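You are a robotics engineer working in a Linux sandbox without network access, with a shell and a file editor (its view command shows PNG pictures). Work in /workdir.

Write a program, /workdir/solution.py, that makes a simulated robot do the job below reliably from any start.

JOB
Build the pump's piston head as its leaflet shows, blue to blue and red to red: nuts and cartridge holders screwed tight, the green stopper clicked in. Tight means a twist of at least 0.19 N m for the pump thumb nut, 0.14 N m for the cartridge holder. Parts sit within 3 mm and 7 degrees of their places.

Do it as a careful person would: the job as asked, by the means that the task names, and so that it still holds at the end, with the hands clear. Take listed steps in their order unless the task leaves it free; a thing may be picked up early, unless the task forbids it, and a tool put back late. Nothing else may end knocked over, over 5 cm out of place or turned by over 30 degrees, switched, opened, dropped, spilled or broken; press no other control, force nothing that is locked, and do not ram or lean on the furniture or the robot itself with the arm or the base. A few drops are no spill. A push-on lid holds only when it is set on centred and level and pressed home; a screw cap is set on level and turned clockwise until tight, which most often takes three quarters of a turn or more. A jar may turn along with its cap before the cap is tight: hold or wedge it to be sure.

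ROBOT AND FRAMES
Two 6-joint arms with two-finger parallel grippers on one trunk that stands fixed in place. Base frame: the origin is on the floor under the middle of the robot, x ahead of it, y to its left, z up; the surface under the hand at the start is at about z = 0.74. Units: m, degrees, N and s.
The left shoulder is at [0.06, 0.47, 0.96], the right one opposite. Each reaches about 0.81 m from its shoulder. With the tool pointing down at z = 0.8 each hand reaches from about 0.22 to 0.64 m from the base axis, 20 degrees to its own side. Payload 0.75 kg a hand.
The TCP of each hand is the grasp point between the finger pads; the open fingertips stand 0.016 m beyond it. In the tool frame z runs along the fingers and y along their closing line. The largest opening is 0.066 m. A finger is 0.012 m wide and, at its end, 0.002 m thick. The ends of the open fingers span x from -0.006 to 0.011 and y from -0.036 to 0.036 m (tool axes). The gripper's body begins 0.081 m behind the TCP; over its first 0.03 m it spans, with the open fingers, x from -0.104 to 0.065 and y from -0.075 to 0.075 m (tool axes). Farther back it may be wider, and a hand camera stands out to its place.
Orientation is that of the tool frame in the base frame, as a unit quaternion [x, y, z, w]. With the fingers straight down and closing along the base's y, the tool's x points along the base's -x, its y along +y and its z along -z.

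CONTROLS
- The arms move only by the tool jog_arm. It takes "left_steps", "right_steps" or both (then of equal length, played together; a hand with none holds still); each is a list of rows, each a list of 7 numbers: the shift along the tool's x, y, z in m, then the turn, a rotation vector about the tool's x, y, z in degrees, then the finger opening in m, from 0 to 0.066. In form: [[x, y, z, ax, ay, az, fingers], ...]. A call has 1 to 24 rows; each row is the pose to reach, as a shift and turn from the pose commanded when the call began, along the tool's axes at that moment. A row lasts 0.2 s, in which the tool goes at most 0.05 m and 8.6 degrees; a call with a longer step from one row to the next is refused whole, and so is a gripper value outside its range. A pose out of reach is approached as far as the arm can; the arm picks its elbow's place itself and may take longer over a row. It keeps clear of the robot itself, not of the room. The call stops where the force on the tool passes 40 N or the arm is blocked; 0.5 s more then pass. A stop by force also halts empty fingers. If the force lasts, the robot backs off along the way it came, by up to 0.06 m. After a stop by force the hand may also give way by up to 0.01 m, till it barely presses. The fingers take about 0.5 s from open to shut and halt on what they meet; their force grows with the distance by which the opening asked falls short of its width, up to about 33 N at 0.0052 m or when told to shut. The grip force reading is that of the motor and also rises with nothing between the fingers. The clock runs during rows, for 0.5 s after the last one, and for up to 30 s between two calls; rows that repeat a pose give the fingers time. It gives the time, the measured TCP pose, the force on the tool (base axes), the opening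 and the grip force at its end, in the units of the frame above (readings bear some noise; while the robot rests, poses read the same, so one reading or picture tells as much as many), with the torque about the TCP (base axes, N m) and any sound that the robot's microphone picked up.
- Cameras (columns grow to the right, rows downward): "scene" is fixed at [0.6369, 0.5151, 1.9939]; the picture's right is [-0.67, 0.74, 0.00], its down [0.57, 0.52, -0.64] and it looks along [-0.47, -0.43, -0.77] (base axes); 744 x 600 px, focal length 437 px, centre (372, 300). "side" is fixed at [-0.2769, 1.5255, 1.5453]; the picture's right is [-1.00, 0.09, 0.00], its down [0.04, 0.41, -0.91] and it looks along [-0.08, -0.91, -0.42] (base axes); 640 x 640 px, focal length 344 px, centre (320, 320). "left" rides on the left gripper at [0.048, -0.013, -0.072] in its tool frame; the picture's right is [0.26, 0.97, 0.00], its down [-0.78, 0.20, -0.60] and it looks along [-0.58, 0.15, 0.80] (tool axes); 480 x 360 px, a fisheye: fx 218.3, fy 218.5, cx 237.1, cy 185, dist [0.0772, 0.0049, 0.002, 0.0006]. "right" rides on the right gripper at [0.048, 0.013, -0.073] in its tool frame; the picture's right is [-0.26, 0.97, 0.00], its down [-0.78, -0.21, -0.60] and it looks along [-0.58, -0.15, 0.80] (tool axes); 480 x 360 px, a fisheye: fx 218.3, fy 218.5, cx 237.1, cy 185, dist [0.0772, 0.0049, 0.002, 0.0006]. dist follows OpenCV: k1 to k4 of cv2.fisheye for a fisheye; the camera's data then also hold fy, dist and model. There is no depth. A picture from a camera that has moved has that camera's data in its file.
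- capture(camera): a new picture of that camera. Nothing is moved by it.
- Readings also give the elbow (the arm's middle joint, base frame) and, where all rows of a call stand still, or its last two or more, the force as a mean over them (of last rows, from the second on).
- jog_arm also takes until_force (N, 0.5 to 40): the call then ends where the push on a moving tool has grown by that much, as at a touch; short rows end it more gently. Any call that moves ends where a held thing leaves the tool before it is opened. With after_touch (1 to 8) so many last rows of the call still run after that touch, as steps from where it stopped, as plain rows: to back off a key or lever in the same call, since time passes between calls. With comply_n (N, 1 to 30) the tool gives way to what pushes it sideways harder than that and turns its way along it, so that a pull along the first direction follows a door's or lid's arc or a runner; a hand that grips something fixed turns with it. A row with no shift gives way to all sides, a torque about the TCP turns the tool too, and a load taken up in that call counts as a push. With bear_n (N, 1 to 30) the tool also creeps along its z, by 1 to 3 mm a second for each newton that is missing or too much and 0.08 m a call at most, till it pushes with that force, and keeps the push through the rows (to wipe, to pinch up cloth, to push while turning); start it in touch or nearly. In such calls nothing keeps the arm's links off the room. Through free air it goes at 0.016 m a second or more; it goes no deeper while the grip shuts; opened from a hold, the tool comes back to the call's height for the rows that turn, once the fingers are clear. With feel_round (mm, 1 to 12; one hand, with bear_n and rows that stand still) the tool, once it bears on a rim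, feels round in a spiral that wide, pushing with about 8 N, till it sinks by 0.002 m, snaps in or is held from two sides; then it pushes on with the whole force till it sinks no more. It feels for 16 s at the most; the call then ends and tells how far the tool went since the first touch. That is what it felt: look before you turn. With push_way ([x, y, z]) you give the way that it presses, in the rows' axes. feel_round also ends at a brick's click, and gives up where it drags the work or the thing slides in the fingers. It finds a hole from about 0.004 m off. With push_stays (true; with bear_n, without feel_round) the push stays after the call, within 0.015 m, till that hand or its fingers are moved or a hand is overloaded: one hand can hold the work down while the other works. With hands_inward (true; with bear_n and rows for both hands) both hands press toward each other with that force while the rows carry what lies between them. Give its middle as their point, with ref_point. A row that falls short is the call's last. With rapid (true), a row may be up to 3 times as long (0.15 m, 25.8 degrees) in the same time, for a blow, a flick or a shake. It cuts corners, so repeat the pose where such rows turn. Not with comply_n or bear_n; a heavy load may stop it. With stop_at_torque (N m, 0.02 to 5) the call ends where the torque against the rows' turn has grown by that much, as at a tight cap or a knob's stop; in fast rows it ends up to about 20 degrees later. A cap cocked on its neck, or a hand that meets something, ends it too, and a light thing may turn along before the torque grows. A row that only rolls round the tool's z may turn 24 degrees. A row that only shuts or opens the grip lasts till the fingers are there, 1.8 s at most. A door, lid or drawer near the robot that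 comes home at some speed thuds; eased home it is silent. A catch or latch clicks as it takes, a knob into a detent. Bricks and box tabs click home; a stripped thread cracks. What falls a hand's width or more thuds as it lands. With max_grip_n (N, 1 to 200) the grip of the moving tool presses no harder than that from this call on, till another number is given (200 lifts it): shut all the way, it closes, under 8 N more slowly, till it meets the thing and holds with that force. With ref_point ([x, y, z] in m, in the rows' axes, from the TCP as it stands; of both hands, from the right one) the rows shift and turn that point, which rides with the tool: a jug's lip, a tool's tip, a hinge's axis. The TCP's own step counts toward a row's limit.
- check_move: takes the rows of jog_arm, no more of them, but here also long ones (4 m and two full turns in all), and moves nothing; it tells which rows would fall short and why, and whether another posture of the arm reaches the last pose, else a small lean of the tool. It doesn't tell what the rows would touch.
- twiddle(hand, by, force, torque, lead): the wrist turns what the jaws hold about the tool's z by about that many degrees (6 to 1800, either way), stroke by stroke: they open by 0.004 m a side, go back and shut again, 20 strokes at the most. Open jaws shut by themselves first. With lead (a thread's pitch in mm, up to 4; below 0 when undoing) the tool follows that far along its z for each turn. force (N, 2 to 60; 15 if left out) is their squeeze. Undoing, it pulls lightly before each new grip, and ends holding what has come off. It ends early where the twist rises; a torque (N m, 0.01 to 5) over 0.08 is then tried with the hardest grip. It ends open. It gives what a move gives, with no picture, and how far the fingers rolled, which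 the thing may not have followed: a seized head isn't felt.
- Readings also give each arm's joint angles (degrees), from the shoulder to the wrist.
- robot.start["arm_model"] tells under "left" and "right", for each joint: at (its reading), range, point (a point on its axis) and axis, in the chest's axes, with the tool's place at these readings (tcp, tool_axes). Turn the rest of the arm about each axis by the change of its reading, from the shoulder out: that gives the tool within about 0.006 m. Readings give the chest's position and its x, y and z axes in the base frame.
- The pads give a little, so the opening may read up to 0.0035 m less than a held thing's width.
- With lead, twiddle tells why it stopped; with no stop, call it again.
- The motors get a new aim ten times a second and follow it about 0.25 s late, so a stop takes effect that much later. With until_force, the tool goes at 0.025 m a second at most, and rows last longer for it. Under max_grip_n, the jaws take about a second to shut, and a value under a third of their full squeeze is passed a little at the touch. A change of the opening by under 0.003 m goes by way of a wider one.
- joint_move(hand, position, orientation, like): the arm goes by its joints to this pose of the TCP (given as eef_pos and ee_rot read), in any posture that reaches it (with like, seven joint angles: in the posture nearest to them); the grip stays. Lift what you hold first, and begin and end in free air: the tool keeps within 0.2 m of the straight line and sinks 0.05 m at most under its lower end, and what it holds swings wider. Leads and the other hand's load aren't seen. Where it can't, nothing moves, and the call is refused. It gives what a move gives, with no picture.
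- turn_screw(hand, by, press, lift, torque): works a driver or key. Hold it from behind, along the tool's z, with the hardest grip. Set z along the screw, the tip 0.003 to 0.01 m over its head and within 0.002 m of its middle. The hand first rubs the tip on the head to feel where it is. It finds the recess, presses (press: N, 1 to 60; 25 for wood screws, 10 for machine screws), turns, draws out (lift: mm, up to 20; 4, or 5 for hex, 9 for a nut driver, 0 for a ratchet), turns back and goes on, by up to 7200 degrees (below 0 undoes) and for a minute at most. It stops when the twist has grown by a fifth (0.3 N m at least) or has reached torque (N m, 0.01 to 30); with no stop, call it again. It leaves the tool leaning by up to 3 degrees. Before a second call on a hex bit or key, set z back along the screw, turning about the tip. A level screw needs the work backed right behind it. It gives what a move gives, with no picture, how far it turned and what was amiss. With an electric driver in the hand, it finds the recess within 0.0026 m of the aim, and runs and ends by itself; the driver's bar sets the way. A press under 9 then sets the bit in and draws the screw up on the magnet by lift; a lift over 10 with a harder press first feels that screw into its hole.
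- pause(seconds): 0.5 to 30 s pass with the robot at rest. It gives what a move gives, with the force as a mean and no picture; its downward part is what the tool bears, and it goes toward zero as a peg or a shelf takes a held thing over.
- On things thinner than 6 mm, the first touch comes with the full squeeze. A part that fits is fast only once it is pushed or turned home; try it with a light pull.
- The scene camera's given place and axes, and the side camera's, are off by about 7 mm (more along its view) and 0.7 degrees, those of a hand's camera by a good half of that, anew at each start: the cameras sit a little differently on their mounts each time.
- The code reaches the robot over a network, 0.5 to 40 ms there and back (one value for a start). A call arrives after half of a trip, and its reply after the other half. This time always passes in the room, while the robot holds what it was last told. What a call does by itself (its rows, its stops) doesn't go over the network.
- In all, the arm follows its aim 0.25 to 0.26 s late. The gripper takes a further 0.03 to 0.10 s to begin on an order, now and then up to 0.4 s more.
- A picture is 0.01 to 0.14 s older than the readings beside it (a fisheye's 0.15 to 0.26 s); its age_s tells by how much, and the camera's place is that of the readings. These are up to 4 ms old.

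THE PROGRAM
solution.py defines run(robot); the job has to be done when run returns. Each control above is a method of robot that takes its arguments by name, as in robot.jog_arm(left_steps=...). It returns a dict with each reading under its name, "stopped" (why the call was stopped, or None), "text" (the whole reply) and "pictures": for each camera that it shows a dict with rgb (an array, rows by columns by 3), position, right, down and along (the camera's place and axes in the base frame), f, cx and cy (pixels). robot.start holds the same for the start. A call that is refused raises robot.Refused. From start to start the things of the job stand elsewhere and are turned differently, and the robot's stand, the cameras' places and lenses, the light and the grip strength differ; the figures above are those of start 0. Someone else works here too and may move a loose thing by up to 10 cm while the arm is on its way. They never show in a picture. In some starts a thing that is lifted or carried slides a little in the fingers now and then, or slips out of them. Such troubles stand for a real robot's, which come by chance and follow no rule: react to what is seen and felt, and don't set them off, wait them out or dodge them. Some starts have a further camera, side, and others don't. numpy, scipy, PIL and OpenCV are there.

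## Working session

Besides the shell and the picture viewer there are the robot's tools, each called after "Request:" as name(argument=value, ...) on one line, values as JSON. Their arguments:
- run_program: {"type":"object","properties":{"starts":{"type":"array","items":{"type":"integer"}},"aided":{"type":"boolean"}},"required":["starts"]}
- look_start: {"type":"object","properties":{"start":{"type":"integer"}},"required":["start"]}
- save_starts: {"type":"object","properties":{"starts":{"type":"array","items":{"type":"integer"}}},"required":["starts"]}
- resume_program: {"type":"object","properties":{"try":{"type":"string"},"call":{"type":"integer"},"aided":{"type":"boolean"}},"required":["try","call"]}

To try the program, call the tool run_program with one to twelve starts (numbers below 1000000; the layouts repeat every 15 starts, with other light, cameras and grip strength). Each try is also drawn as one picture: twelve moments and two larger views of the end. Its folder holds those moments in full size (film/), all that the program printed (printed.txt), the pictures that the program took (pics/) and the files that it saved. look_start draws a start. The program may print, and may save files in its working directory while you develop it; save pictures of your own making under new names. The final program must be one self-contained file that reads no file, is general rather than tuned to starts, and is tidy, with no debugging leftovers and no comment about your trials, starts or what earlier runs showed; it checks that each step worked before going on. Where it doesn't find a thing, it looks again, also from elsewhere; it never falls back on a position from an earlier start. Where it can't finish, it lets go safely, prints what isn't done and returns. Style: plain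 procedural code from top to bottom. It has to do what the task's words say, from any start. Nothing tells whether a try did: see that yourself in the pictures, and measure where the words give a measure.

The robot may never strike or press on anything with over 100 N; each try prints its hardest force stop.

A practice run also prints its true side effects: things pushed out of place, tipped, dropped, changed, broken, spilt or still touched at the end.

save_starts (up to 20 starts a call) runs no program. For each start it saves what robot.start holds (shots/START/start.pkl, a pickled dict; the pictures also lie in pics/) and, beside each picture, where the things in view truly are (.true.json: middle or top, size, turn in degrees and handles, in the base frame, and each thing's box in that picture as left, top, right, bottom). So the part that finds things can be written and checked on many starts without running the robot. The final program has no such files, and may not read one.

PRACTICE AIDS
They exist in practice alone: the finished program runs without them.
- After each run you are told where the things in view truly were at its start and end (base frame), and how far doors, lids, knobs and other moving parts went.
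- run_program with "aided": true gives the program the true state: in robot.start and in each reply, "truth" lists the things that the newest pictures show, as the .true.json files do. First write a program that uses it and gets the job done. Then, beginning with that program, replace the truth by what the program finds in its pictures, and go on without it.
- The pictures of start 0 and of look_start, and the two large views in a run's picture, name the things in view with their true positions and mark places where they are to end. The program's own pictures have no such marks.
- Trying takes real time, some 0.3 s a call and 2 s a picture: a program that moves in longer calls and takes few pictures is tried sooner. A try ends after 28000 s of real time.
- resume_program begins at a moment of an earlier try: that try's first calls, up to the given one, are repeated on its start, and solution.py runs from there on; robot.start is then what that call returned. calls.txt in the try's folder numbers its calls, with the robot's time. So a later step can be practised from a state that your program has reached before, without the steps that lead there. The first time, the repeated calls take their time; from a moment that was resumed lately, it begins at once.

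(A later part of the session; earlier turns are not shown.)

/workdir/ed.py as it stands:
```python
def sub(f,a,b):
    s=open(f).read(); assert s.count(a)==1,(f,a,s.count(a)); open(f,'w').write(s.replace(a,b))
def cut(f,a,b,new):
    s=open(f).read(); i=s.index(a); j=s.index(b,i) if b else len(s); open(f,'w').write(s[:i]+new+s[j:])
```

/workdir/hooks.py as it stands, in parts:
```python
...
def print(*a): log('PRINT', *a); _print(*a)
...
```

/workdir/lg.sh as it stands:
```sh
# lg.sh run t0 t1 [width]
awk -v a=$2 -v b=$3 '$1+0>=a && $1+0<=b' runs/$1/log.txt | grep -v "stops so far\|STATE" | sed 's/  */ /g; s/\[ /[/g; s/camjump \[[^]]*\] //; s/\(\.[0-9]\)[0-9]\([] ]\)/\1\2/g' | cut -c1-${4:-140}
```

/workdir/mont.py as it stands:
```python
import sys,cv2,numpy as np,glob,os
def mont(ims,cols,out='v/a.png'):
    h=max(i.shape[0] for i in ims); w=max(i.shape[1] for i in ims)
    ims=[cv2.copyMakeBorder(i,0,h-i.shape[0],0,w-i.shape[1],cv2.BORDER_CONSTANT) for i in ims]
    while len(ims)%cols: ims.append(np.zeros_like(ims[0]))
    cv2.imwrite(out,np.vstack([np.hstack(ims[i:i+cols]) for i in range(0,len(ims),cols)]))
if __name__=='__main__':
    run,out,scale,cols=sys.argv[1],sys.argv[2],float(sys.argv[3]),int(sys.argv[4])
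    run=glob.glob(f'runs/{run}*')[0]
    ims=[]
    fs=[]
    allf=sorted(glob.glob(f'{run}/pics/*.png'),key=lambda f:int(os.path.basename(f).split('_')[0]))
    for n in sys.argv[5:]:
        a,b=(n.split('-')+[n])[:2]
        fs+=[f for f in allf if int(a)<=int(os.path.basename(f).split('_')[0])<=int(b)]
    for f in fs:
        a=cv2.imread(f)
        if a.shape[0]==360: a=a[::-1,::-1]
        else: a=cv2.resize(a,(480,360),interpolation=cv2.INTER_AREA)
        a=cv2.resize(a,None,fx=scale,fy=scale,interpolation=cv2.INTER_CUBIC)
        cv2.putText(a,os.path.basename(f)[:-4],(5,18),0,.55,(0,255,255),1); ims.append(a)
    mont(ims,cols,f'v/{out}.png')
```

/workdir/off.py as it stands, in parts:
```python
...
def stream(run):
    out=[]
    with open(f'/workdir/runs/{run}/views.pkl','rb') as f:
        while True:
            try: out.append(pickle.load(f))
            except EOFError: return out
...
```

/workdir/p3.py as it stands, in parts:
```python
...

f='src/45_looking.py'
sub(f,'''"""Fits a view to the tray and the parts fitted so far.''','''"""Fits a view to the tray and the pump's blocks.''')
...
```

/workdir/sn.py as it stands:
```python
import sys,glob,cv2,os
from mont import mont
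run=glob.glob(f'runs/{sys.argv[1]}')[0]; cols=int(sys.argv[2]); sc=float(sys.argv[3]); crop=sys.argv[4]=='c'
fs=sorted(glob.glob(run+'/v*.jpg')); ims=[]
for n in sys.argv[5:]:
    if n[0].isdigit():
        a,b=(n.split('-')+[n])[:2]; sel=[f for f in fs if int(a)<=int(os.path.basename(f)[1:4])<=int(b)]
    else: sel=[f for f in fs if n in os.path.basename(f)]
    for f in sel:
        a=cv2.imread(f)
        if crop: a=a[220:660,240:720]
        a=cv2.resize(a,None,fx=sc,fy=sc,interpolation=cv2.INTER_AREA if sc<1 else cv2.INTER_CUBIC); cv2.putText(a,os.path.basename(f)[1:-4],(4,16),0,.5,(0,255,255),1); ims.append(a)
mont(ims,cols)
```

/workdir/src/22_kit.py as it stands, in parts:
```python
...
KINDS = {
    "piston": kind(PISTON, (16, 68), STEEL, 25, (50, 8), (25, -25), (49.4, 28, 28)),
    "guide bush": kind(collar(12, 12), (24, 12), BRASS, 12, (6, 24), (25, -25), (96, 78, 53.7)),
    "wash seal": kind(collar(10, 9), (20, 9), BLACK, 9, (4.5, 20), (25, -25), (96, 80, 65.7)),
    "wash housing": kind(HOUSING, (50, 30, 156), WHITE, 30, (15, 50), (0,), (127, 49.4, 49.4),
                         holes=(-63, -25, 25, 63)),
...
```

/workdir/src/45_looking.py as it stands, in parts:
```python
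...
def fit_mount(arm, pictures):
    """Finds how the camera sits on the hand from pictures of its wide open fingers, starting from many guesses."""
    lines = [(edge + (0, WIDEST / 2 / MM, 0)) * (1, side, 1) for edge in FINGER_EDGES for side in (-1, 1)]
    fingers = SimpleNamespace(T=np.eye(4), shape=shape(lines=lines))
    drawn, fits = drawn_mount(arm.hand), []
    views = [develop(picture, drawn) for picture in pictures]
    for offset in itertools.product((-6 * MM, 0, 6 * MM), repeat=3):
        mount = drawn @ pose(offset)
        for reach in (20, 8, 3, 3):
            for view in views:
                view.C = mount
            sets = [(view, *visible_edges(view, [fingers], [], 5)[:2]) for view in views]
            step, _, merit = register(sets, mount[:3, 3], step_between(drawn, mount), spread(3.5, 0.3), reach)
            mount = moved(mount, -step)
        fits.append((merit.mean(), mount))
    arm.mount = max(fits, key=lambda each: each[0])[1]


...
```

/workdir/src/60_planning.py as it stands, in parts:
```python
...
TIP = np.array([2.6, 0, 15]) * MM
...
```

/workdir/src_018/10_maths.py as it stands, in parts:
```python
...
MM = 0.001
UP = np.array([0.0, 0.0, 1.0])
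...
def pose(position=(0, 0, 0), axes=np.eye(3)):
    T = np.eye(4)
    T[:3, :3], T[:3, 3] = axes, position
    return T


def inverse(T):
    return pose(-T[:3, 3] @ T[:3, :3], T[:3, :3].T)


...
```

```bash
cd /workdir; python3 - <<'E'
from ed import *
sub('src/45_looking.py','itertools.product((-6 * MM, 0, 6 * MM), repeat=3)','itertools.product(np.arange(-10, 11, 5) * MM, repeat=3)')
E
grep "FIT\|PRINT" runs/022_start69/log.txt | tail -12 | cut -c1-150; t=$(grep "FIT thumb" runs/022_start69/log.txt | head -1 | awk '{print $1}'); bash lg.sh 022_start69 $t $(python3 -c "print($t+130)") 130
```

```text
 504.9 FIT thumb nut 0.06
 893.6 PRINT Looking again, as the thumb nut does not get tight.
1127.5 PRINT Looking again, as the thumb nut does not get tight.
1362.7 PRINT Looking again, as the thumb nut does not get tight.
1480.1 PRINT Looking again, as a move was stopped in row 3 (left hand): the held thing left the tool; the commanded pose is now the measured one.
1712.3 PRINT Looking again, as the thumb nut does not get tight.
1831.0 PRINT Looking again, as the left hand doesn't hold the thumb nut.
1878.9 PRINT Looking again, as the right arm does not follow.
1880.0 PRINT Gave up, as the right arm does not follow. Not done: thumb nut, thumb nut, inlet cartridge, outlet cartridge, cartridge holder, cartridge
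1881.1 PRINT The hands are not clear yet, as the right arm does not follow.
1882.2 PRINT The hands are not clear yet, as the right arm does not follow.
1883.3 PRINT The hands are not clear yet, as the right arm does not follow.
 504.9 SEATED pump head v55 cam 0.81/230 fits 0.79/0.7 0.79/0.7 [0.8 -0.3 1.5 0. 0.4 0.2]
 504.9 FIT thumb nut 0.06
 504.9 TAKE thumb nut right cost 1.9 direct True from [-177.7 -206.4 -0.0 0.0 0.0] lean 30 cant 0 q [22. 29. 118. 38. 50. -137.] t
 509.0 see v56 cam 0.71/182 fits 0.81/0.8 0.82/0.8 moved [-0.1 -1.1 0.1 -0.2 0.0 0.0]
 510.6 glide [2.4 1.4 -0.8 0.0 -0.3 0.1] F [-6.6 -2.8 4. ] w 39.5
 511.6 steer [1.0 -0.0 -1.2 -0.5 0.1 0.0] F [-3.9 -1.6 2.6] w 39.5
 512.9 gripped 33 N [0.0 -0.4 -1.6 -0.7 0.5 -0.1 ] F [-5. -2.9 3.9] w 23.0
 518.6 hold v57 cam 0.69/377 fits 0.95/0.5 0.95/0.5 0.95/0.5 moved [0.9 0.9 0.6 -0.5 0.5 0.0] at [1.9 64.9 149.3 0.7 0.6]
 520.2 glide [0.3 -1. -2.1 -0.4 -0.0 -0.2] F [13.7 14.6 -0.5] w 23.0
 520.2 hold v58 cam 0.60/370 fits 0.97/0.5 0.97/0.5 0.97/0.5 moved [0.2 0.1 -0.1 -0.0 -0.0 -0.0] at [0.9 62.0 131.1 0.4 0.6 ]
 521.2 steer [-0.3 -0.1 -1.9 -0.3 0.2 0.0] F [-2.8 -4.5 0.5] w 23.0
 522.2 press [0.8 62.9 126.9 -0.1 0.3 ] F [-7.7 -9.2 5.2] w 23.0
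 523.1 press [-0.0 61.7 122.0 0.4 0.8 ] F [2.2 -0.8 -1.2] w 23.2
 524.2 sink 5 [0.4 61.9 121.3 0.2 0.6 ] F [1.1 1.1 14.4] w 23.0
 525.1 press [0.4 61.9 121.4 0.2 0.5] F [-7.7 -9.1 11.5] w 23.0
 526.0 press [0.5 62.1 121.3 0.2 0.4] F [-5.5 -6.8 14.6] w 23.0
 526.0 WORKED thumb nut calls 5 reached 5.6 of 7.3 q [48. 45. 59. -2. 45. 5.]
 529.2 SEATED thumb nut v59 cam 0.71/337 fits 0.30/0.2 0.27/0.2 0.88/0.7 0.88/0.7 [0.4 -0.8 7.3 0.1 1.1 0. ]
 529.2 STROKES left 35.0 [10. -100.]
 538.3 SEATED thumb nut v60 cam 0.71/546 fits 0.25/0.2 0.30/0.3 0.79/0.7 0.79/0.7 [-0.0 -0.1 8.4 -0.4 0.8 -0. ]
 539.9 glide [1.1 -1.6 0.6 0.1 -0.1 -0.1] F [0.6 -1.9 2.6] w 41.7
 540.8 steer [-0.7 1.3 -1.6 1.0 0.5 0.2] F [-5.6 6.6 1.2] w 41.7
 544.0 regrip [1.2 0.4 1.7] [-6.7 12.2 0. ]
 548.5 stroke quick 0.1 False tw 0.2 off [0.3 -0.3 0.4] turned 110 F [-13.3 8.2 0.2] w 23.0
 552.6 regrip [0.2 0.3 1.4] [-9.2 14.6 -0.7]
 557.2 stroke quick 0.1 False tw 0.2 off [0.3 -0.5 0.4] turned 110 F [-14.2 9.2 -0.3] w 24.9
 561.8 regrip [0.1 0.0 1.7] [-11. 14.7 0.1]
 565.9 stroke quick 0.1 False tw 0.2 off [0.1 -0.1 1.0] turned 110 F [-11.4 6.3 -1.8] w 23.0
 570.1 regrip [-0.0 0.2 1.9] [-7.3 12.6 0. ]
 574.6 stroke quick 0.1 False tw 0.2 off [0.0 -0.4 1.0] turned 110 F [-11.8 6.4 -0.8] w 24.6
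 578.8 regrip [-1.2 -0.1 0.4] [-9.2 13.4 0.4]
 582.9 stroke quick 0.1 False tw 0.2 off [0.4 0.7 -0.3] turned 110 F [-15.3 10.1 -0.1] w 23.0
 587.0 regrip [-0.3 -0.1 1.9] [-10. 14.9 -0.5]
 591.6 stroke quick 0.1 False tw 0.2 off [0.3 0.2 0.6] turned 110 F [-12.3 7.7 0.1] w 24.6
 595.7 regrip [0.5 0.1 1.5] [-3.5 6.7 1.5]
 599.4 stroke quick 0.1 False tw 0.2 off [0.1 -0.7 0.7] turned 110 F [-13.4 7. -2.9] w 23.0
 603.6 regrip [-0.0 0.1 2.2] [-7.8 13.7 -0.2]
 607.7 stroke quick 0.1 False tw 0.2 off [0.3 -0.3 1.0] turned 110 F [-13.9 9.3 0.4] w 24.6
 611.9 regrip [0.0 0.0 1.6 ] [-11.4 16.7 -0.1]
 616.0 stroke quick 0.1 False tw 0.2 off [0.3 -0.6 0.3] turned 110 F [-14.4 9.1 -0.1] w 23.0
 620.1 regrip [0.2 0.2 2.2] [-9.9 15.2 0.4]
 624.6 stroke quick 0.1 False tw 0.2 off [0.1 -0.5 1.0] turned 110 F [-11.9 6.2 -1.9] w 24.6
 629.3 regrip [-0.1 -0.0 2.0] [-9. 12. -0.7]
 633.5 stroke quick 0.1 False tw 0.2 off [0.4 -0.1 0.9] turned 110 F [-13.2 8.8 -0.2] w 23.0
```

```bash
cd /workdir; bash lg.sh 022_start69 634 760 130 | grep -v regrip; echo; bash lg.sh 022_start69 1820 1890 200; grep -n "" runs/022_start69/calls.txt | tail -9 | cut -c1-250
```

```text
 642.1 stroke quick 0.1 False tw 0.2 off [0.3 -0.2 0.4] turned 110 F [-14.1 8.8 1.5] w 24.6
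 651.7 stroke quick 0.1 False tw 0.2 off [0.3 -0.3 0.3] turned 110 F [-14.2 7.9 0.1] w 23.0
 660.4 stroke quick 0.1 False tw 0.2 off [0.0 -0.5 0.8] turned 110 F [-12. 5.8 -0.9] w 24.6
 667.9 stroke quick 0.1 False tw 0.2 off [-0.1 -1.2 1.4] turned 110 F [-9.9 3. -3.9] w 23.2
 676.3 stroke quick 0.1 False tw 0.2 off [0.1 -0.5 0.7] turned 110 F [-13.4 8.1 -0.5] w 24.9
 685.5 stroke quick 0.1 False tw 0.2 off [-0.0 -0.3 1.1] turned 110 F [-14.1 9.7 -0.2] w 23.0
 694.2 stroke quick 0.1 False tw 0.2 off [-0.3 -0.7 0.8 ] turned 110 F [-11.4 6.1 0.4] w 24.9
 702.4 stroke quick 0.1 False tw 0.2 off [-0.3 -0.7 0.4 ] turned 110 F [-12. 6.2 -1.6] w 23.0
 706.6 TEXT 441 jog_arm stopped in row 11 (left hand): the torque grew by the amount asked; the commanded pose is now the measured
 711.2 guess [0.0 62.5 126.7 7.2 -32.1] F [7.8 -4.8 5.5] w 23.0
 711.2 stroke quick 0.1 True tw -0.3 off [0.0 -0.4 1.0] turned 87 F [7.8 -4.8 5.5] w 23.0
 715.5 TEXT 443 jog_arm stopped in row 3 (left hand): the torque grew by the amount asked; the commanded pose is now the measured 
 716.5 guess [-1.9 62.9 122.5 32.0 5.1] F [-7.6 12.2 -4.8] w 23.0
 716.5 stroke slow 0.2 True tw -0.3 off [-1.9 -0.0 -3.1] turned 1 F [-7.6 12.2 -4.8] w 23.0
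 718.7 guess [-1.7 62.7 122.0 32.0 5.1] F [5.2 -7.5 1.3] w 38.1
 724.1 SEATED thumb nut v61 cam 0.67/510 fits 0.29/0.2 0.81/0.8 0.37/0.3 0.28/0.2 0.30/0.2 [0.2 -0.0 2.3 1.3 1.0 -0. ]
 725.7 glide [-0.6 -0.3 1.3 -0.1 0.1 -0.2] F [0.9 -1.9 3.7] w 42.0
 726.6 steer [0.3 -0.6 1.3 -0.4 0.0 0.1] F [-1.8 2.5 1.7] w 42.0
 730.1 TEXT 452 jog_arm stopped in row 2 (left hand): the torque grew by the amount asked; the commanded pose is now the measured 
 731.0 guess [0.4 63.5 126.6 32.5 4.5] F [-8.3 13.1 -4.9] w 23.2
 731.0 stroke quick 0.1 True tw -0.5 off [0.4 0.5 1.3] turned 2 F [-8.3 13.1 -4.9] w 23.2
 733.4 TEXT 454 jog_arm stopped in row 4 (left hand): the torque grew by the amount asked; the commanded pose is now the measured 
 735.2 guess [0.3 63.4 122.7 32.6 3. ] F [-6.9 9.4 -4.4] w 23.0
 735.2 stroke slow 0.2 True tw -0.2 off [0.3 0.4 -2.5] turned 3 F [-6.9 9.4 -4.4] w 23.0
 737.4 guess [0.4 63.3 122.4 32.6 2.9] F [4.3 -6.8 1.1] w 38.1
 742.8 SEATED thumb nut v62 cam 0.69/529 fits 0.37/0.3 0.78/0.7 0.79/0.7 [0.0 0.0 2.7 1.6 0.5 0.0]
 744.4 glide [-0.6 -1.0 1.4 -0.1 0.3 -0.2] F [-0.4 -0.5 2.6] w 42.0
 745.3 steer [0.6 0.1 -0.1 0.0 0.2 0.0] F [-8.5 9.2 -1.4] w 42.0
 748.8 TEXT 463 jog_arm stopped in row 3 (left hand): the torque grew by the amount asked; the commanded pose is now the measured 
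 749.8 guess [-1.5 63.4 126.7 32.4 2.4 ] F [-8. 11.7 -2.3] w 23.2
 749.8 stroke quick 0.1 True tw -0.4 off [-1.5 0.4 1.0] turned 6 F [-8. 11.7 -2.3] w 23.2
 751.7 TEXT 465 jog_arm stopped in row 6 (left hand): the torque grew by the amount asked; the commanded pose is now the measured 
 754.6 guess [-0.4 63.4 122.8 33. -0.5] F [-3.9 7.5 -4.1] w 23.2
 754.6 stroke slow 0.2 True tw -0.2 off [-0.4 0.4 -2.9 ] turned 10 F [-3.9 7.5 -4.1] w 23.2
 756.8 guess [-0.6 63.3 122.6 32.9 -0.6 ] F [-0.6 -0.9 0.1] w 38.1

1821.2 guess [0.1 63.8 123.1 28.5 -1.8] F [0. 1.9 -0.2] w 38.1
1825.6 SEATED thumb nut v107 cam 0.64/507 fits 0.30/0.2 0.79/0.7 0.79/0.7 [0.0 -0.0 2.5 2.2 1.2 0.0]
1827.3 glide [-0.3 -1.2 1.1 -0.2 0.1 -0.1] F [1.7 -2. 2.5] w 42.0
1828.3 steer [-0.6 -0.4 -0.1 0.0 0.2 -0.1] F [-5.4 3.7 1.2] w 42.0
1831.0 PRINT Looking again, as the left hand doesn't hold the thumb nut.
1878.9 PRINT Looking again, as the right arm does not follow.
1880.0 PRINT Gave up, as the right arm does not follow. Not done: thumb nut, thumb nut, inlet cartridge, outlet cartridge, cartridge holder, cartridge holder, stopper.
1881.1 PRINT The hands are not clear yet, as the right arm does not follow.
1882.2 PRINT The hands are not clear yet, as the right arm does not follow.
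1883.3 PRINT The hands are not clear yet, as the right arm does not follow.
1883.3 END real 3069.4 cpu 82.53
1163:1163 1875.1 s jog_arm
1164:1164 1875.1 s capture
1165:1165 1877.1 s jog_arm
1166:1166 1877.1 s capture
1167:1167 1878.9 s jog_arm
1168:1168 1880.0 s jog_arm
1169:1169 1881.1 s jog_arm
1170:1170 1882.2 s jog_arm
1171:1171 1883.3 s jog_arm
```

```bash
cd /workdir; cat > f4.py <<'E'
exec(open('off.py').read())
run=sys.argv[1]
for x in stream(run):
    if x['tag']=='hold' and not KINDS[x['name']].long and x['hand']==sys.argv[2]: print(x['nv'],x['name'],(((inverse(x['C']@inverse(x['mount']))@x['T']@pose(KINDS[x['name']].grip_height*UP))[:3,3]-TIP)/MM).round(1),end='; ')
E
python3 f4.py 022_start69 left; echo; for r in runs/022*; do echo -n "${r: -2} "; grep SEATED $r/log.txt | sed 's/  */ /g; s/\[ /[/g' | awk '{n=$3; if($4!~/^v[0-9]/) n=$4; split($0,a,"["); split(a[2],b," "); printf "%s:%.1f ", substr(n,1,4), b[3]}' | cut -c1-330; echo; done; python3 sn.py 022_start69 3 1.3 c 55 61 62
```

```text
2 piston [ 0.1  0.1 -2.8]; 3 piston [ 0.3  0.  -3.1]; 6 piston [ 0.4 -0.1 -2. ]; 7 piston [ 0.4 -0.2 -2.1]; 19 wash seal [-2.4 -0.1 -3. ]; 20 wash seal [-2.3 -0.1 -3.1]; 23 wash seal [-1.7  1.2 -2.3]; 24 wash seal [-1.7  1.4 -2.5]; 25 wash seal [-1.8  1.5 -2.6]; 26 wash seal [  3.2   1.3 -11.5]; 27 wash seal [  6.    0.7 -15.6]; 28 wash seal [  5.7   1.7 -16. ]; 29 wash seal [  7.    3.4 -13. ]; 30 wash seal [  9.3   4.8 -10.9]; 31 wash seal [  9.2   4.5 -10.8]; 32 wash seal [ 8.7  4.8 -8.9]; 
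62 pist:0.3 pist:-0.3 bush:0.4 bush:0.0 seal:0.4 seal:0.2 hous:0.7 

63 pist:-0.6 pist:0.9 bush:0.2 bush:0.1 seal:-0.1 seal:-0.3 hous:-0.1 seal:0.7 seal:0.3 head:-0.4 nut:5.0 nut:4.8 nut:-1.1 nut:5.2 nut:5.1 nut:-0.8 cart:-0.4 cart:-0.8 hold:7.9 hold:8.4 

64 pist:0.6 pist:0.4 bush:0.7 bush:0.3 seal:0.0 seal:-0.5 hous:0.2 seal:0.9 seal:0.5 head:0.2 nut:6.6 nut:6.0 nut:-0.2 nut:5.9 nut:4.8 nut:-1.1 cart:0.4 cart:-0.3 hold:4.7 hold:4.7 hold:0.2 hold:4.3 hold:4.0 hold:-0.1 stop:-0.0 

65 pist:0.1 pist:-0.0 bush:-0.2 bush:0.1 seal:0.0 seal:-0.4 hous:0.3 seal:-0.1 seal:-0.2 head:-0.8 nut:5.6 nut:5.5 nut:-0.6 nut:5.6 nut:5.2 nut:-0.8 cart:-0.3 cart:-0.7 hold:4.1 hold:4.4 hold:0.2 hold:4.5 hold:3.9 hold:-0.4 stop:-0.0 

66 pist:-1.0 pist:-1.1 bush:-0.5 bush:-0.0 seal:-0.2 seal:-0.5 hous:0.5 seal:0.5 seal:0.9 head:-0.0 nut:5.4 nut:5.7 nut:-0.6 nut:5.4 nut:5.3 nut:-1.0 nut:-0.9 cart:-0.8 cart:-0.3 hold:4.3 hold:3.8 hold:-1.0 hold:3.8 hold:4.0 hold:-1.0 stop:-0.0 

67 pist:-1.6 pist:0.7 bush:0.7 bush:0.0 seal:-0.4 hous:-0.2 seal:0.1 seal:0.6 head:0.4 nut:6.3 nut:6.4 nut:0.3 nut:4.7 nut:5.0 nut:-0.8 cart:1.0 cart:-0.1 hold:4.8 hold:4.3 hold:0.1 hold:4.4 hold:4.6 hold:0.1 stop:-0.6 

69 pist:-0.1 pist:0.2 bush:0.9 bush:1.0 seal:0.6 seal:13.7 seal:-0.6 hous:-0.1 seal:0.8 seal:0.5 head:1.6 nut:7.4 nut:8.5 nut:2.3 nut:2.7 nut:2.7 nut:2.6 nut:2.6 nut:2.6 nut:2.6 nut:2.7 nut:2.6 nut:2.2 nut:2.7 nut:2.4 nut:2.5 nut:2.5 nut:2.3 nut:2.6 nut:2.5 nut:2.6 nut:2.6 nut:2.6 nut:2.3 nut:2.7 nut:2.7 nut:2.7 nut:2.5 nut:2.5 nut

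70 pist:-0.9 pist:-0.1 bush:0.2 bush:-0.4 seal:-0.1 seal:-0.3 hous:0.4 seal:-1.2 seal:0.2 head:-0.5 nut:4.9 nut:5.2 nut:-0.8 nut:5.3 nut:5.7 nut:5.4 nut:5.1 nut:4.7 nut:4.6 nut:2.8 nut:-0.4 cart:-0.9 cart:-0.4 hold:9.5 hold:11.5 hold:7.9 hold:8.3 hold:7.9 hold:7.8 hold:8.1 hold:-0.1 hold:3.9 hold:-0.5 hold:4.2 hold:4.0 hold:-0.2 st

71 pist:-0.5 pist:1.9 bush:1.4 bush:0.8 seal:0.8 seal:0.8 hous:0.9 seal:1.2 seal:0.8 head:0.3 nut:5.1 nut:5.1 nut:-0.3 nut:7.2 nut:6.0 nut:-0.1 cart:1.0 cart:0.4 hold:5.1 hold:5.5 hold:0.9 hold:5.8 hold:4.6 hold:0.1 stop:0.7 

72 pist:-0.6 pist:0.6 bush:0.1 bush:1.0 seal:0.8 seal:0.5 hous:0.1 seal:-0.3 seal:0.0 head:0.1 nut:8.1 nut:6.8 nut:1.2 nut:6.0 nut:5.6 nut:0.0 cart:1.7 cart:1.0 hold:5.4 hold:5.4 hold:0.8 hold:5.3 hold:5.1 hold:0.3 stop:-0.2 

73 pist:-0.1 pist:0.3 bush:0.4 bush:-0.1 seal:-0.0 seal:0.0 hous:0.0 seal:0.8 seal:0.2 head:-0.7 nut:5.2 nut:5.3 nut:-0.8 nut:4.5 nut:4.7 nut:-1.5 cart:-1.1 cart:-1.3 hold:3.5 hold:4.0 hold:-1.0 hold:3.5 hold:3.6 hold:-1.5 stop:-0.6 

74 pist:0.3 pist:0.3 bush:0.4 bush:1.3 seal:0.5 seal:-0.1 hous:-0.2 seal:-0.4 seal:0.1 head:-0.6 nut:5.1 nut:5.1 nut:-0.8 nut:5.4 nut:5.2 nut:-0.9 cart:-0.7 cart:-0.8 hold:3.6 hold:3.9 hold:3.2 hold:2.6 hold:2.4 hold:2.0 hold:1.4 hold:0.8 hold:0.4 hold:-0.0 hold:-0.6 hold:-0.7 hold:-0.5 hold:4.2 hold:3.6 hold:3.4 hold:3.1 hold:2.7 
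```

View /workdir/v/a.png

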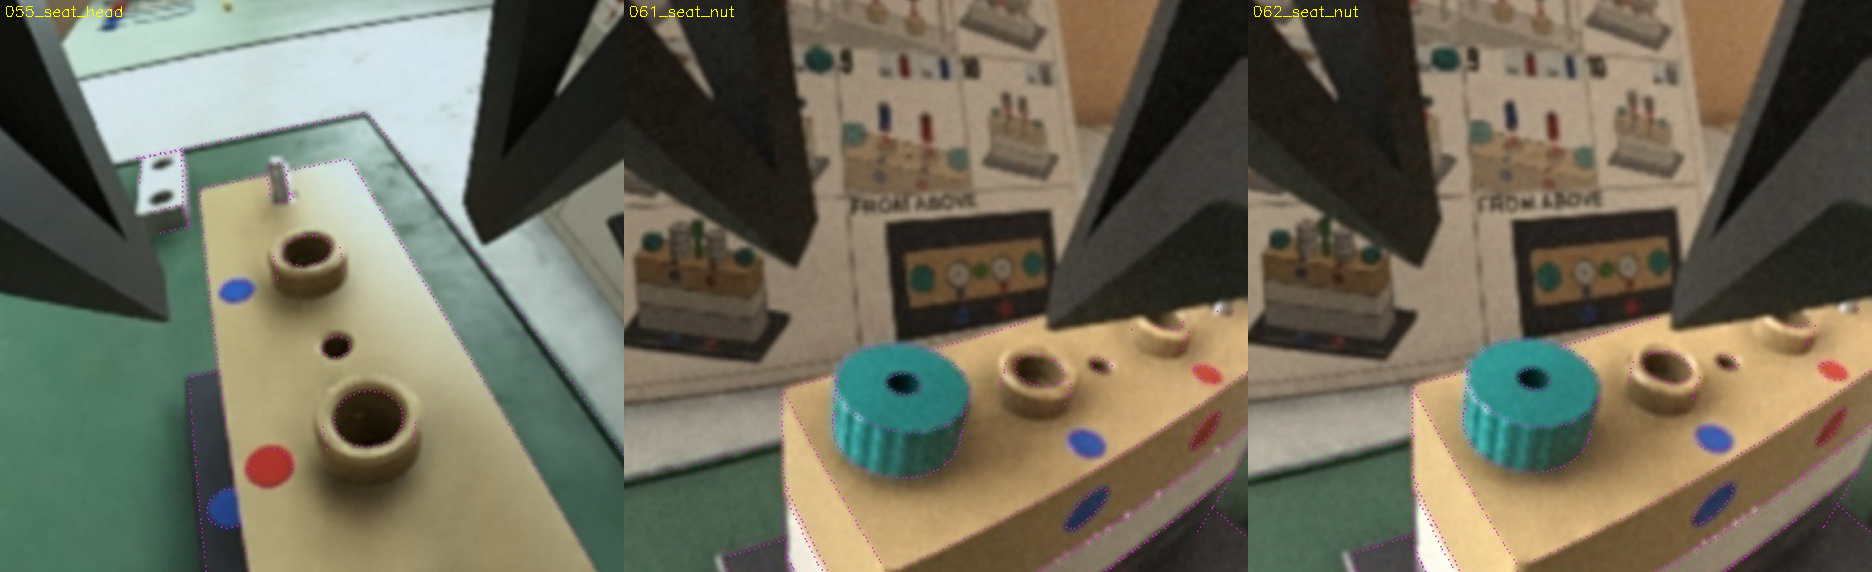

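```bash
cd /workdir; t=$(grep "FIT cartridge h" runs/022_start63/log.txt | head -1 | awk '{print $1}'); bash lg.sh 022_start63 $t $(python3 -c "print($t+125)") 130;  echo; t=$(grep "FIT cartridge h" runs/022_start74/log.txt | head -1 | awk '{print $1}'); bash lg.sh 022_start74 $(python3 -c "print($t+22)") $(python3 -c "print($t+75)") 130
```

```text
 854.9 SEATED outlet cartridge v72 cam 0.78/457 fits 0.65/0.5 0.44/0.3 [0.1 0.1 -0.7 0.8 0.2 -0. ]
 854.9 FIT cartridge holder 0.03
 854.9 TAKE cartridge holder left cost 1.4 direct True from [-110.9 -155.5 -0.3 0.0 0.0] lean 40 cant 0 q [-58. 59. 57. 12. 25. -1
 857.9 see v73 cam 0.71/311 fits 0.74/0.7 0.74/0.7 moved [-0.1 0.4 0.1 0.0 -0.1 0.0]
 859.6 glide [-3.0 0.9 -0.4 0.3 0.0 -0.3] F [-6.1 11.4 3.4] w 40.3
 860.5 steer [-1.1 -1.0 1.2 -0.4 -0.6 -0.3] F [2.1 -3.4 3.2] w 40.3
 861.6 steer [-0.4 -0.0 0.3 -0.4 -0.6 0.2] F [0.4 -0.8 1.6] w 40.3
 862.9 gripped 33 N [-0.2 -0.2 0.1 -0.5 -0.9 -0.0] F [-1.2 3.3 5. ] w 24.6
 867.0 hold v74 cam 0.79/443 fits 0.75/0.5 0.75/0.5 0.75/0.5 moved [0.1 -0.2 0.3 -0.6 -0.7 0.0] at [-2.5 24.6 156.1 -0.6 0.8]
 868.7 glide [-0.4 1.4 -3.6 0.4 0.1 -0.0] F [-9.7 7.8 -2.5] w 24.6
 868.7 hold v75 cam 0.76/492 fits 0.77/0.6 0.76/0.6 0.76/0.6 moved [-0.0 0.0 0.0 -0.0 -0.0 0.0] at [-0.7 26.5 138.2 -0.0 -0.3]
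 869.8 press [-1.8 25.9 127.8 0.8 -0.6] F [-6. 5. 0.] w 24.6
 870.9 sink 9 [-0.7 25.1 122.7 0.5 -0.2] F [2.3 -2.5 5.1] w 24.6
 872.1 sink 7 [0.2 24.4 122.5 0.3 -0.1] F [-1.9 2.9 8. ] w 24.6
 873.0 press [0.5 24.3 122.4 0.2 -0.0] F [-0.4 1.8 7.9] w 24.6
 873.9 press [0.6 24.7 122.4 0.2 -0.1] F [0.7 -0.5 8.8] w 24.6
 875.1 glide [-0.7 -0.1 -0.7 0.1 0.2 -0.2] F [10.8 -8.7 -2.8] w 24.6
 875.1 hold v76 cam 0.74/514 fits 0.69/0.5 0.69/0.5 0.69/0.5 moved [-0.2 0.4 0.0 0.9 0.3 0.2] at [-1.3 25.2 125.8 0.6 -1.0]
 876.2 steer [-1.3 -0.0 -1.4 1.1 0.5 -0.2] F [-4. 2.9 0.2] w 24.6
 877.3 sink 9 [-0.6 23.9 122.0 0.0 -0.7 ] F [-1.2 0.6 7. ] w 24.6
 878.4 sink 7 [0.4 23.1 122.1 -0.4 -0.4] F [1.1 0.3 7.9] w 24.9
 879.4 press [0.5 23.6 121.7 -0.2 -0.5] F [-5.9 3.5 7.6] w 24.9
 880.3 press [0.4 24.6 121.7 -0.1 -0.8] F [-6.4 4.7 7.8] w 24.9
 881.4 glide [-0.0 -0.3 1.1 0. -0.1 -0.2] F [10.6 -7.6 -3.8] w 24.9
 881.4 hold v77 cam 0.75/503 fits 0.74/0.6 0.73/0.6 0.74/0.6 moved [-0.4 0.5 0.0 0.9 0.6 0.0] at [-1.1 26.0 127.9 0.4 -0.9 ]
 882.6 steer [0.2 -0.3 -1.0 0.7 0.6 0.0] F [1.5 -1. 2.6] w 24.9
 883.7 sink 8 [0.5 23.7 122.3 -0.0 0.0] F [2.6 0. 10. ] w 24.9
 884.8 sink 7 [1.4 22.4 122.1 -0.5 0.6 ] F [2.4 0.1 9.1] w 24.9
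 885.8 press [1.1 23.7 122.1 -0.3 0.0] F [-3.9 2.1 7.8] w 24.9
 886.7 press [0.4 24.1 122.1 -0.0 -0.1] F [-3.9 2.1 7.6] w 24.9
 888.0 glide [-2.3 0.2 -1.0 0.2 0.4 -0.1] F [-0.6 -0.9 -6.7] w 24.9
 888.0 hold v78 cam 0.75/505 fits 0.74/0.6 0.73/0.6 0.73/0.6 moved [-0.2 0.3 0. 0.8 0.7 -0.0] at [-1.7 24.7 125.6 1.1 -0.9]
 889.1 steer [0.1 -0.0 1.0 0.7 0.4 -0.0] F [-0.4 -0.5 2.1] w 24.9
 890.2 sink 9 [0.8 22.7 122.1 0.2 -0.3 ] F [1.6 -1.6 6. ] w 24.9
 891.4 sink 7 [1.9 21.2 121.8 -0.3 0.2] F [5.1 -2.3 9.4] w 24.9
 892.3 press [2.0 22.6 121.5 -0.2 -0.0] F [-2.6 1.9 8.2] w 24.6
 893.2 press [1.8 22.5 121.5 -0.2 -0.1] F [-0.1 1. 8.8] w 24.6
 894.4 glide [-2.2 -1.8 1. 0.0 0.3 -0.4] F [10.3 -7.8 -3. ] w 24.6
 894.4 hold v79 cam 0.74/492 fits 0.71/0.6 0.70/0.6 0.70/0.6 moved [-0.7 0.9 0.0 1.9 1.7 -0.1] at [-2.4 25.2 127.7 2.0 -1.9 ]
 895.4 steer [-2.6 0.6 -1.6 2.2 2.2 -0.2] F [-8.1 4.9 1.6] w 24.6
 896.6 sink 8 [-0.5 25.3 122.4 1.8 -1.7] F [-0.2 0.6 7.8] w 24.6
 897.5 press [0.1 25.0 122.0 1.8 -1.7] F [-11.5 5.8 5.7] w 24.6
 898.4 press [0.5 25.2 121.9 1.8 -1.8] F [-8.8 5.7 6.7] w 24.6
 899.5 glide [0.5 -0.9 1.4 -0.1 -0.0 0. ] F [12.1 -7.2 -2.3] w 24.6
 899.5 hold v80 cam 0.75/479 fits 0.71/0.6 0.70/0.6 0.71/0.6 moved [0.0 -0.0 -0.0 -0. -0.0 0.0] at [-0.8 23.5 128.3 -0.1 0.1]
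 900.6 steer [-0.7 -0.0 -2.3 0.2 0.4 -0.1] F [-7.8 4. 0.4] w 24.6
 901.8 sink 7 [0.5 22.8 122.2 -0.0 0.2] F [-0.6 0.5 8.3] w 24.6
 902.7 press [0.1 23.4 122.1 0.3 0.0] F [-5.7 3.9 7.2] w 24.6
 903.6 press [0.2 23.2 122.0 0.3 0.0] F [-2.4 2. 6.9] w 24.6
 904.8 glide [0.3 -2.0 1.2 -0. -0.0 -0.1] F [10. -7.7 -4.4] w 24.6
 904.8 hold v81 cam 0.75/481 fits 0.67/0.5 0.67/0.5 0.66/0.5 moved [-0.4 0.6 0.1 0.9 0.6 0.1] at [-2.1 25.1 128.1 0.5 -0.9]
 905.8 steer [-1.2 -0.5 -0.5 1.5 0.7 -0.0] F [0.1 0.2 2.7] w 24.6
 907.0 sink 9 [-2.2 24.8 122.5 0.4 -1.2 ] F [1.6 0.2 6. ] w 24.6
 908.1 sink 7 [-1.4 24.0 122.5 0.1 -0.8] F [1.8 -0.3 6. ] w 24.6
 909.0 press [-1.3 24.9 122.4 0.2 -1.2] F [-5.5 2.8 6.4] w 24.6
 910.0 press [-1.0 24.9 122.4 0.2 -1.6] F [-8.5 4.6 7.5] w 24.6
 911.1 glide [-1.5 -2.0 3.3 -0.2 -0.1 -0.2] F [8.2 -6.2 -3.5] w 24.6
 911.1 hold v82 cam 0.74/447 fits 0.68/0.5 0.69/0.5 0.69/0.6 moved [-0.0 -0. -0.0 0.1 0.1 -0.0] at [0.1 21.3 130.3 0.1 -0.0]
 912.2 steer [-0.3 -0.3 -0.1 0.6 -0.0 0.0] F [0.3 0.5 1.3] w 24.6
 913.3 sink 10 [2.1 22.1 121.8 -0.3 -0.3] F [-2.5 2.4 6.8] w 24.6
 914.4 sink 7 [2.7 21.4 121.9 -0.4 0.0] F [-1.4 2.6 8. ] w 24.6
 915.4 press [2.9 21.8 121.7 -0.3 0.0] F [-2.6 2.4 7.4] w 24.6
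 916.3 press [2.6 22.0 121.2 -0.3 -0.2] F [-4.4 3. 10.4] w 24.6
 916.3 WORKED cartridge holder calls 52 reached 14.7 of 17.7 q [-35. 34. 83. -33. 19. 41.]
 919.7 SEATED cartridge holder v83 cam 0.82/331 fits 0.35/0.3 0.35/0.3 0.35/0.3 0.40/0.4 [-0.0 -0.6 7.9 0.4 2.0 0. ]
 919.7 STROKES left 40.0 [20. -100.]
 921.2 SEATED cartridge holder v84 cam 0.79/486 fits 0.28/0.2 0.31/0.3 0.31/0.3 0.34/0.3 [0.0 -0.4 8.4 0.0 0.6 -0. ]
 922.9 glide [-1.4 0.3 0.0 -0.0 0.1 -0.0] F [1.8 -2. 4.2] w 41.8
 923.8 steer [-0.9 0.4 -1.0 0.1 0.0 -0.1] F [-2.3 2.4 1.5] w 41.8
 926.9 PRINT Looking again, as the left hand doesn't hold the cartridge holder.
 973.1 DRIVE [0. 0. 0. 0. 0. 0.]
 973.1 GUIDE cartridge holder 5 0.3 0.3 [0.0 25.1 126.4 0.6 0.3]
 973.1 STOCK missing [] stopper 0.5 [-95 -252 0 0 0]; cartridge holder 0.4 [-110 -426 -6 0 0]; cartridge holder 0.3 [-64 -221 9 1 
 973.1 TAKE cartridge holder right cost 3.4 direct True from [-110.0 -426.2 -6.2 0.0 -0.0] lean 50 cant 0 q [34. 46. 91. -40. 79. 

 887.1 sink 7 [3.1 23.3 122.8 0.3 0.1] F [0.8 -1.1 8.9] w 24.8
 888.1 press [1.6 24.4 122.7 0.9 -0.0] F [-11.3 8.4 3.6] w 24.8
 889.0 press [1.5 24.5 122.7 1.2 0.0] F [-11.6 9.5 4.7] w 24.8
 890.2 glide [0.9 0.7 -3.3 0.6 0.2 0.1] F [16.8 -13.1 0.4] w 24.8
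 890.2 hold v71 cam 0.80/575 fits 0.87/0.6 0.87/0.6 0.87/0.6 moved [-0.5 0.5 0.0 0.8 0.8 0.0] at [-0.2 26.0 124.6 0.9 -1.5]
 891.5 sink 9 [2.8 24.1 121.9 0.2 -0.7] F [8.2 -6.2 12. ] w 24.8
 892.6 sink 7 [3.6 23.7 122.1 -0.0 -0.7] F [-4.8 3.3 6.5] w 24.8
 893.7 press [1.5 24.4 121.8 0.7 -0.8] F [-10.4 7.8 2.5] w 24.8
 894.6 press [1.1 24.5 121.6 1.3 -0.8 ] F [-11.4 7.7 3.6] w 24.8
 895.8 glide [0.8 0.3 -3.1 0.1 0.1 -0.1] F [18.7 -13.6 -1.8] w 24.8
 895.8 hold v72 cam 0.80/574 fits 0.72/0.6 0.86/0.8 0.86/0.8 moved [-2.2 1.9 0.2 3.4 4.3 -0.0] at [-3.3 27.5 123.7 4.4 -3.6]
 897.1 sink 8 [-0.5 26.7 120.8 3.6 -3.2] F [-2.4 2.3 3.1] w 24.8
 898.2 sink 6 [-0.1 26.6 119.0 3.6 -3.2] F [-2.1 3.5 6.5] w 24.8
 898.2 WORKED cartridge holder calls 15 reached 16.9 of 17.7 q [-38. 43. 57. -2. 54. 4.]
 902.2 SEATED cartridge holder v73 cam 0.84/532 fits 0.79/0.7 0.80/0.7 0.73/0.7 0.39/0.3 [-0.0 0.3 3.5 -0.2 -0.4 0. ]
 902.2 STROKES left 40.0 [20. -100.]
 903.7 SEATED cartridge holder v74 cam 0.81/420 fits 0.61/0.6 0.80/0.8 0.62/0.6 [-0.2 0.4 3.8 -0.2 -0.6 0. ]
 905.4 glide [0.9 1.2 2.0 -0.3 0.2 0.4] F [2.2 -2.1 3.5] w 41.8
 906.4 steer [0.6 1.5 0.5 -0.2 0.4 0.5] F [-5.2 4. 1. ] w 41.8
 907.3 steer [0.5 -0.9 1.3 -0.6 0.2 -0.1 ] F [-2.5 1.8 2.7] w 41.8
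 910.5 regrip [0.1 0.8 2.1] [-12.1 14.5 -0.2]
 916.0 stroke quick 0.1 False tw 0.4 off [3.8 3.9 1.1] turned 120 F [-20.2 11.4 -0.4] w 24.6
 922.3 SEATED cartridge holder v75 cam 0.82/416 fits 0.64/0.6 0.81/0.8 0.46/0.4 [-0.1 0.4 3.2 -0.1 -0.7 0. ]
 924.3 glide [0.5 -0.5 0.8 -0.1 -0.0 0.0] F [2.4 -2. 3.8] w 41.6
 927.4 regrip [1.3 1.4 1.6] [-14.2 18.2 0. ]
 932.4 stroke quick 0.1 False tw 0.4 off [3.4 3.2 0.5] turned 120 F [-19.1 8.7 -1.2] w 24.8
 938.9 SEATED cartridge holder v76 cam 0.82/422 fits 0.80/0.7 0.83/0.8 0.42/0.4 [-0.1 0.4 2.6 -0.1 -0.7 0. ]
```

```bash
cd /workdir; python3 sn.py 022_start63 4 1 c 72 75 76 78 80 82 83 84; cp v/a.png v/b.png;  python3 sn.py 022_start74 4 1 c 69-76
```

```text
(no output)
```

View /workdir/v/b.png

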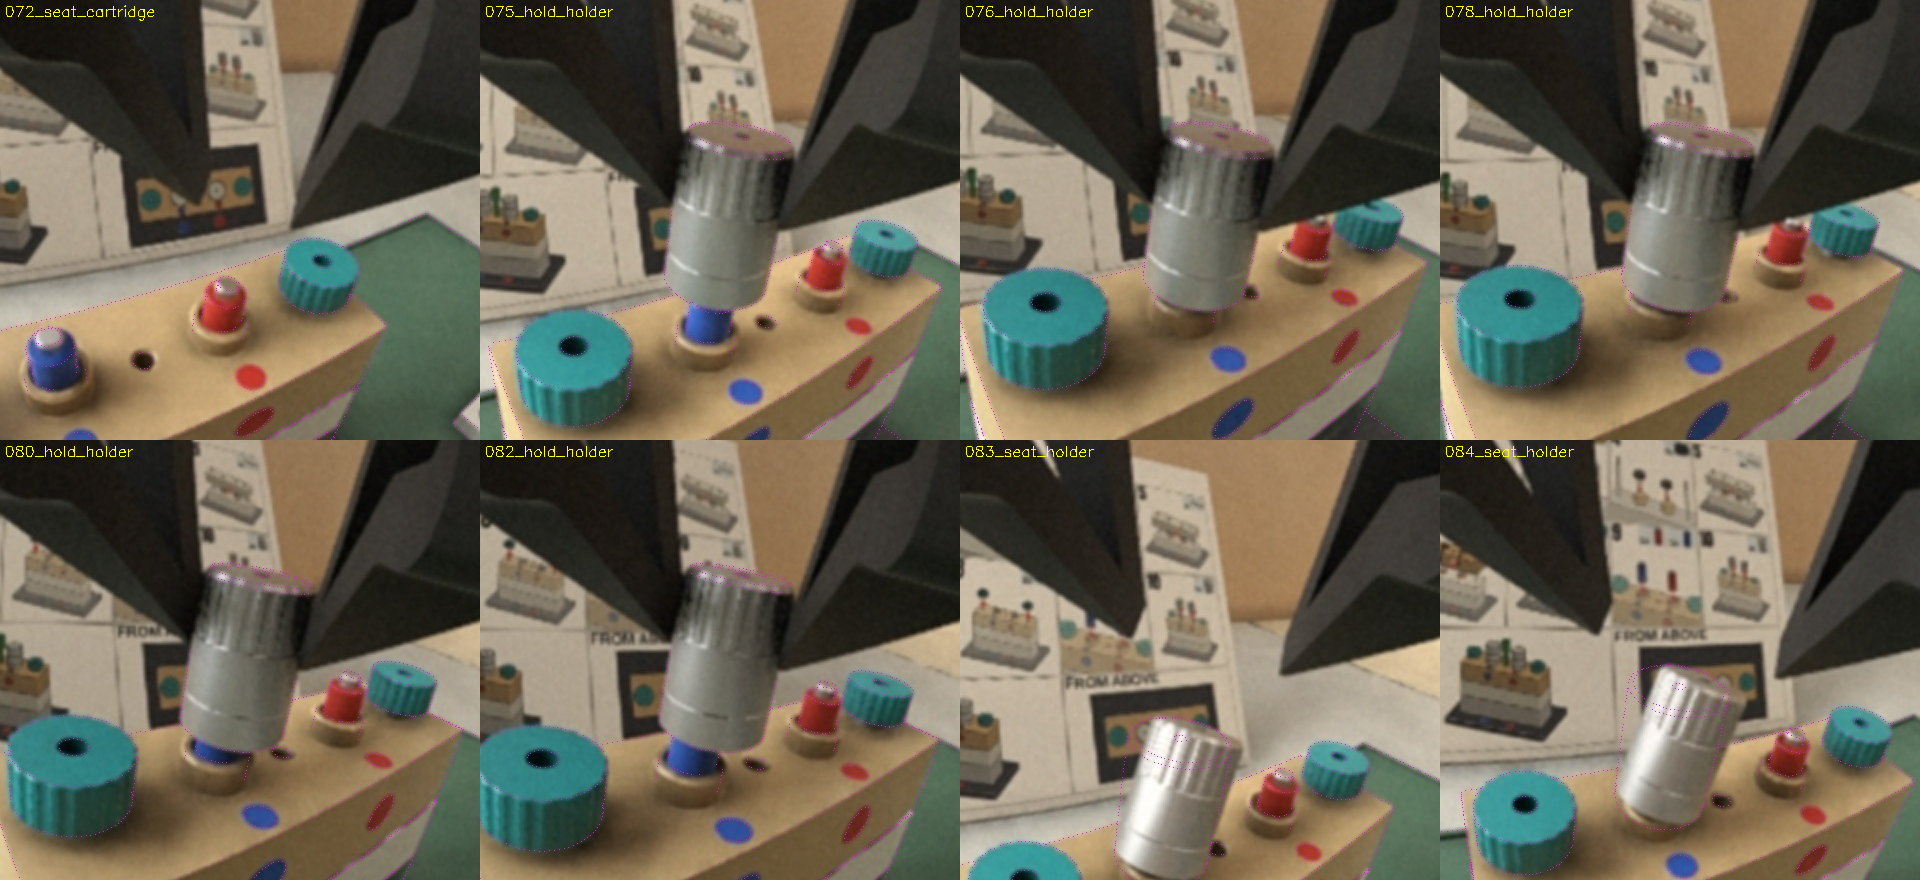

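```bash
cd /workdir; cat dev.py | head -50; ls runs/022_start69 runs/022_start69/film | grep -v "^v\|state\|stock" | tr '\n' ' '; grep PRINT runs/022_start70/log.txt | cut -c1-120;  grep -B7 -m2 PRINT runs/022_start70/log.txt | sed 's/  */ /g; s/\[ /[/g' | cut -c1-140
```

```text
import pickle, time, json, traceback
np.set_printoptions(precision=2, suppress=True, linewidth=200)
LOG = []
def log(*a):
    s = '%6.1f ' % cell.reply['time_s'] + ' '.join(('%.2f' % x if isinstance(x, (float, np.floating)) else str(x)) for x in a)
    LOG.append(s); open('log.txt', 'a').write(s + '\n')
def mmdeg(s): return np.r_[s[:3] / MM, s[3:] / DEG]
def intray(T): return mmdeg(step_between(np.eye(4), inverse(cell.tray.T) @ T))
def ptray(T): return np.r_[within(cell.tray.T, T[:3, 3]) / MM, T[:2, 2] / DEG]
NV = [0]
def snap(v, name, bodies=None):
    im = cv2.resize(v.image.astype('u1')[..., ::-1].copy(), None, fx=2, fy=2, interpolation=cv2.INTER_CUBIC)
    bodies = [cell.tray] + cell.parts if bodies is None else bodies
    if bodies:
        for q in project(v, visible_edges(v, bodies, [], 2)[0]): im[int(round(q[1] * 2 + .5)), int(round(q[0] * 2 + .5))] = (255, 0, 255)
    NV[0] += 1
    cv2.imwrite('v%03d_%s.jpg' % (NV[0], name.replace(' ', '_')), im[::-1, ::-1], [cv2.IMWRITE_JPEG_QUALITY, 93])
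def err(arm): return mmdeg(pose_error(arm, arm.q))
import re as _re
class Spy:
    def __init__(s, robot, n=0): s.r = robot; s.n = n; s.start = robot.start; s.Refused = robot.Refused; s.seen = set()
    def __getattr__(s, name):
        def f(**k):
            s.n += 1; r = getattr(s.r, name)(**k)
            for line in r['text'].split('\n'):
                key = _re.sub(r'[-\d.]+', '#', line)
                if name != 'capture' and not _re.match(r'(left_|right_|time_s|chest|left joints|right joints)', line) and (key not in s.seen or _re.search('short|sound|heard|stop|click|thud|slid|left the', line)):
                    s.seen.add(key); log('   TEXT', s.n, name, line[:400])
            return r
        return f
def save_state():
    d = dict(vars(cell)); d.pop('robot'); d.pop('reply'); pickle.dump(d, open('state_%d.pkl' % cell.robot.n, 'wb')); log('STATE', cell.robot.n)
def load_state(robot, run, n):
    vars(cell).update(pickle.load(open(f'/workdir/runs/{run}/state_{n}.pkl', 'rb'))); cell.robot = Spy(robot, n); take_readings(robot.start)
    for k in KINDS.values(): k.table = grip_table(k)
    if not hasattr(cell, 'drive'): cell.drive = SimpleNamespace(name='drive block', T=cell.tray.T, shape=DRIVE, fitted=True); cell.parts.append(cell.drive)
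    for p in without(cell.parts, cell.drive): p.kind = KINDS[p.name]; p.shape = p.kind.shape
    for a in cell.arms.values(): weigh_fixes(a)
    cell.tray.shape = TRAY; cell.table.shape = TABLE
runs/022_start69: calls.txt film film.png log.txt pics printed.txt solution.py  runs/022_start69/film: 00_0s.png 01_57s.png 02_115s.png 03_184s.png 04_295s.png 05_460s.png 06_638s.png 07_833s.png 08_1029s.png 09_1266s.png 10_1562s.png 11_1883s.png  711.4 PRINT Looking again, as the right hand doesn't hold the thumb nut.
1091.4 PRINT Looking again, as the left hand doesn't hold the cartridge holder.
1152.9 PRINT Looking again, as the left hand doesn't hold the cartridge holder.
1214.5 PRINT Looking again, as the left hand doesn't hold the cartridge holder.
1308.0 PRINT Looking again, as the cartridge holder sits awkwardly in the fingers.
1373.4 PRINT Looking again, as the cartridge holder is not on its guide.
1429.7 PRINT Looking again, as the cartridge holder is not on its guide.
1486.2 PRINT Looking again, as the cartridge holder is not on its guide.
1853.8 PRINT The piston head is built.
 689.0 glide [-1.91 -0.96 -1.16 -0.04 0.44 -0.09] F [1.7 1.7 2.9] w 41.8
 690.0 steer [-0.57 -1.95 -1.6 -0.26 0.04 -0.18] F [0.1 1.3 2.6] w 41.8
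 693.8 regrip [2.43 -5.06 -3.31] [4.4 2.6 1.9]
 697.9 stroke quick 0.19 False tw 0.49 off [-5.23 1.31 -3.17] turned 120 F [-14.1 -16.9 -0.2] w 22.8
 704.4 SEATED thumb nut v59 cam 0.74/467 fits 0.31/0.30 0.91/0.89 0.91/0.89 0.28/0.26 [-0.2 0.14 4.71 -0.43 0.22 -0. ]
 706.0 glide [-1.34 -2.04 -0.36 -0.3 0.22 -0.24] F [2. 1.4 4. ] w 41.8
 706.9 steer [-1.16 -0.32 -0.92 0.12 0.19 0. ] F [0.3 -0.3 2.4] w 41.8
 711.4 PRINT Looking again, as the right hand doesn't hold the thumb nut.
--
1081.3 press [4.03 22.48 120.48 1.35 -0.65] F [-6. 6. 5.6] w 24.7
1081.3 WORKED cartridge holder calls 26 reached 15.52 of 17.70 q [-39. 43. 62. -10. 38. -0.]
1084.5 SEATED cartridge holder v84 cam 0.79/342 fits 0.36/0.36 0.44/0.44 0.40/0.40 0.50/0.50 [0.34 -0.33 9.51 -0.32 1.04 -0. ]
1084.5 STROKES left 45.00 [10. -90.]
1085.8 SEATED cartridge holder v85 cam 0.78/296 fits 0.42/0.42 0.41/0.41 0.43/0.43 0.39/0.38 0.46/0.45 [-0.24 -0.01 11.46 -0.6 0.75 0. ]
1087.5 glide [-0.88 -1.29 -0.91 0.27 0.18 -0.23] F [2.6 -1.5 3.2] w 41.8
1088.4 steer [-0.95 0.1 -2.67 0.76 0.46 -0.11] F [-8.4 7.4 -0.3] w 41.8
1091.4 PRINT Looking again, as the left hand doesn't hold the cartridge holder.
```

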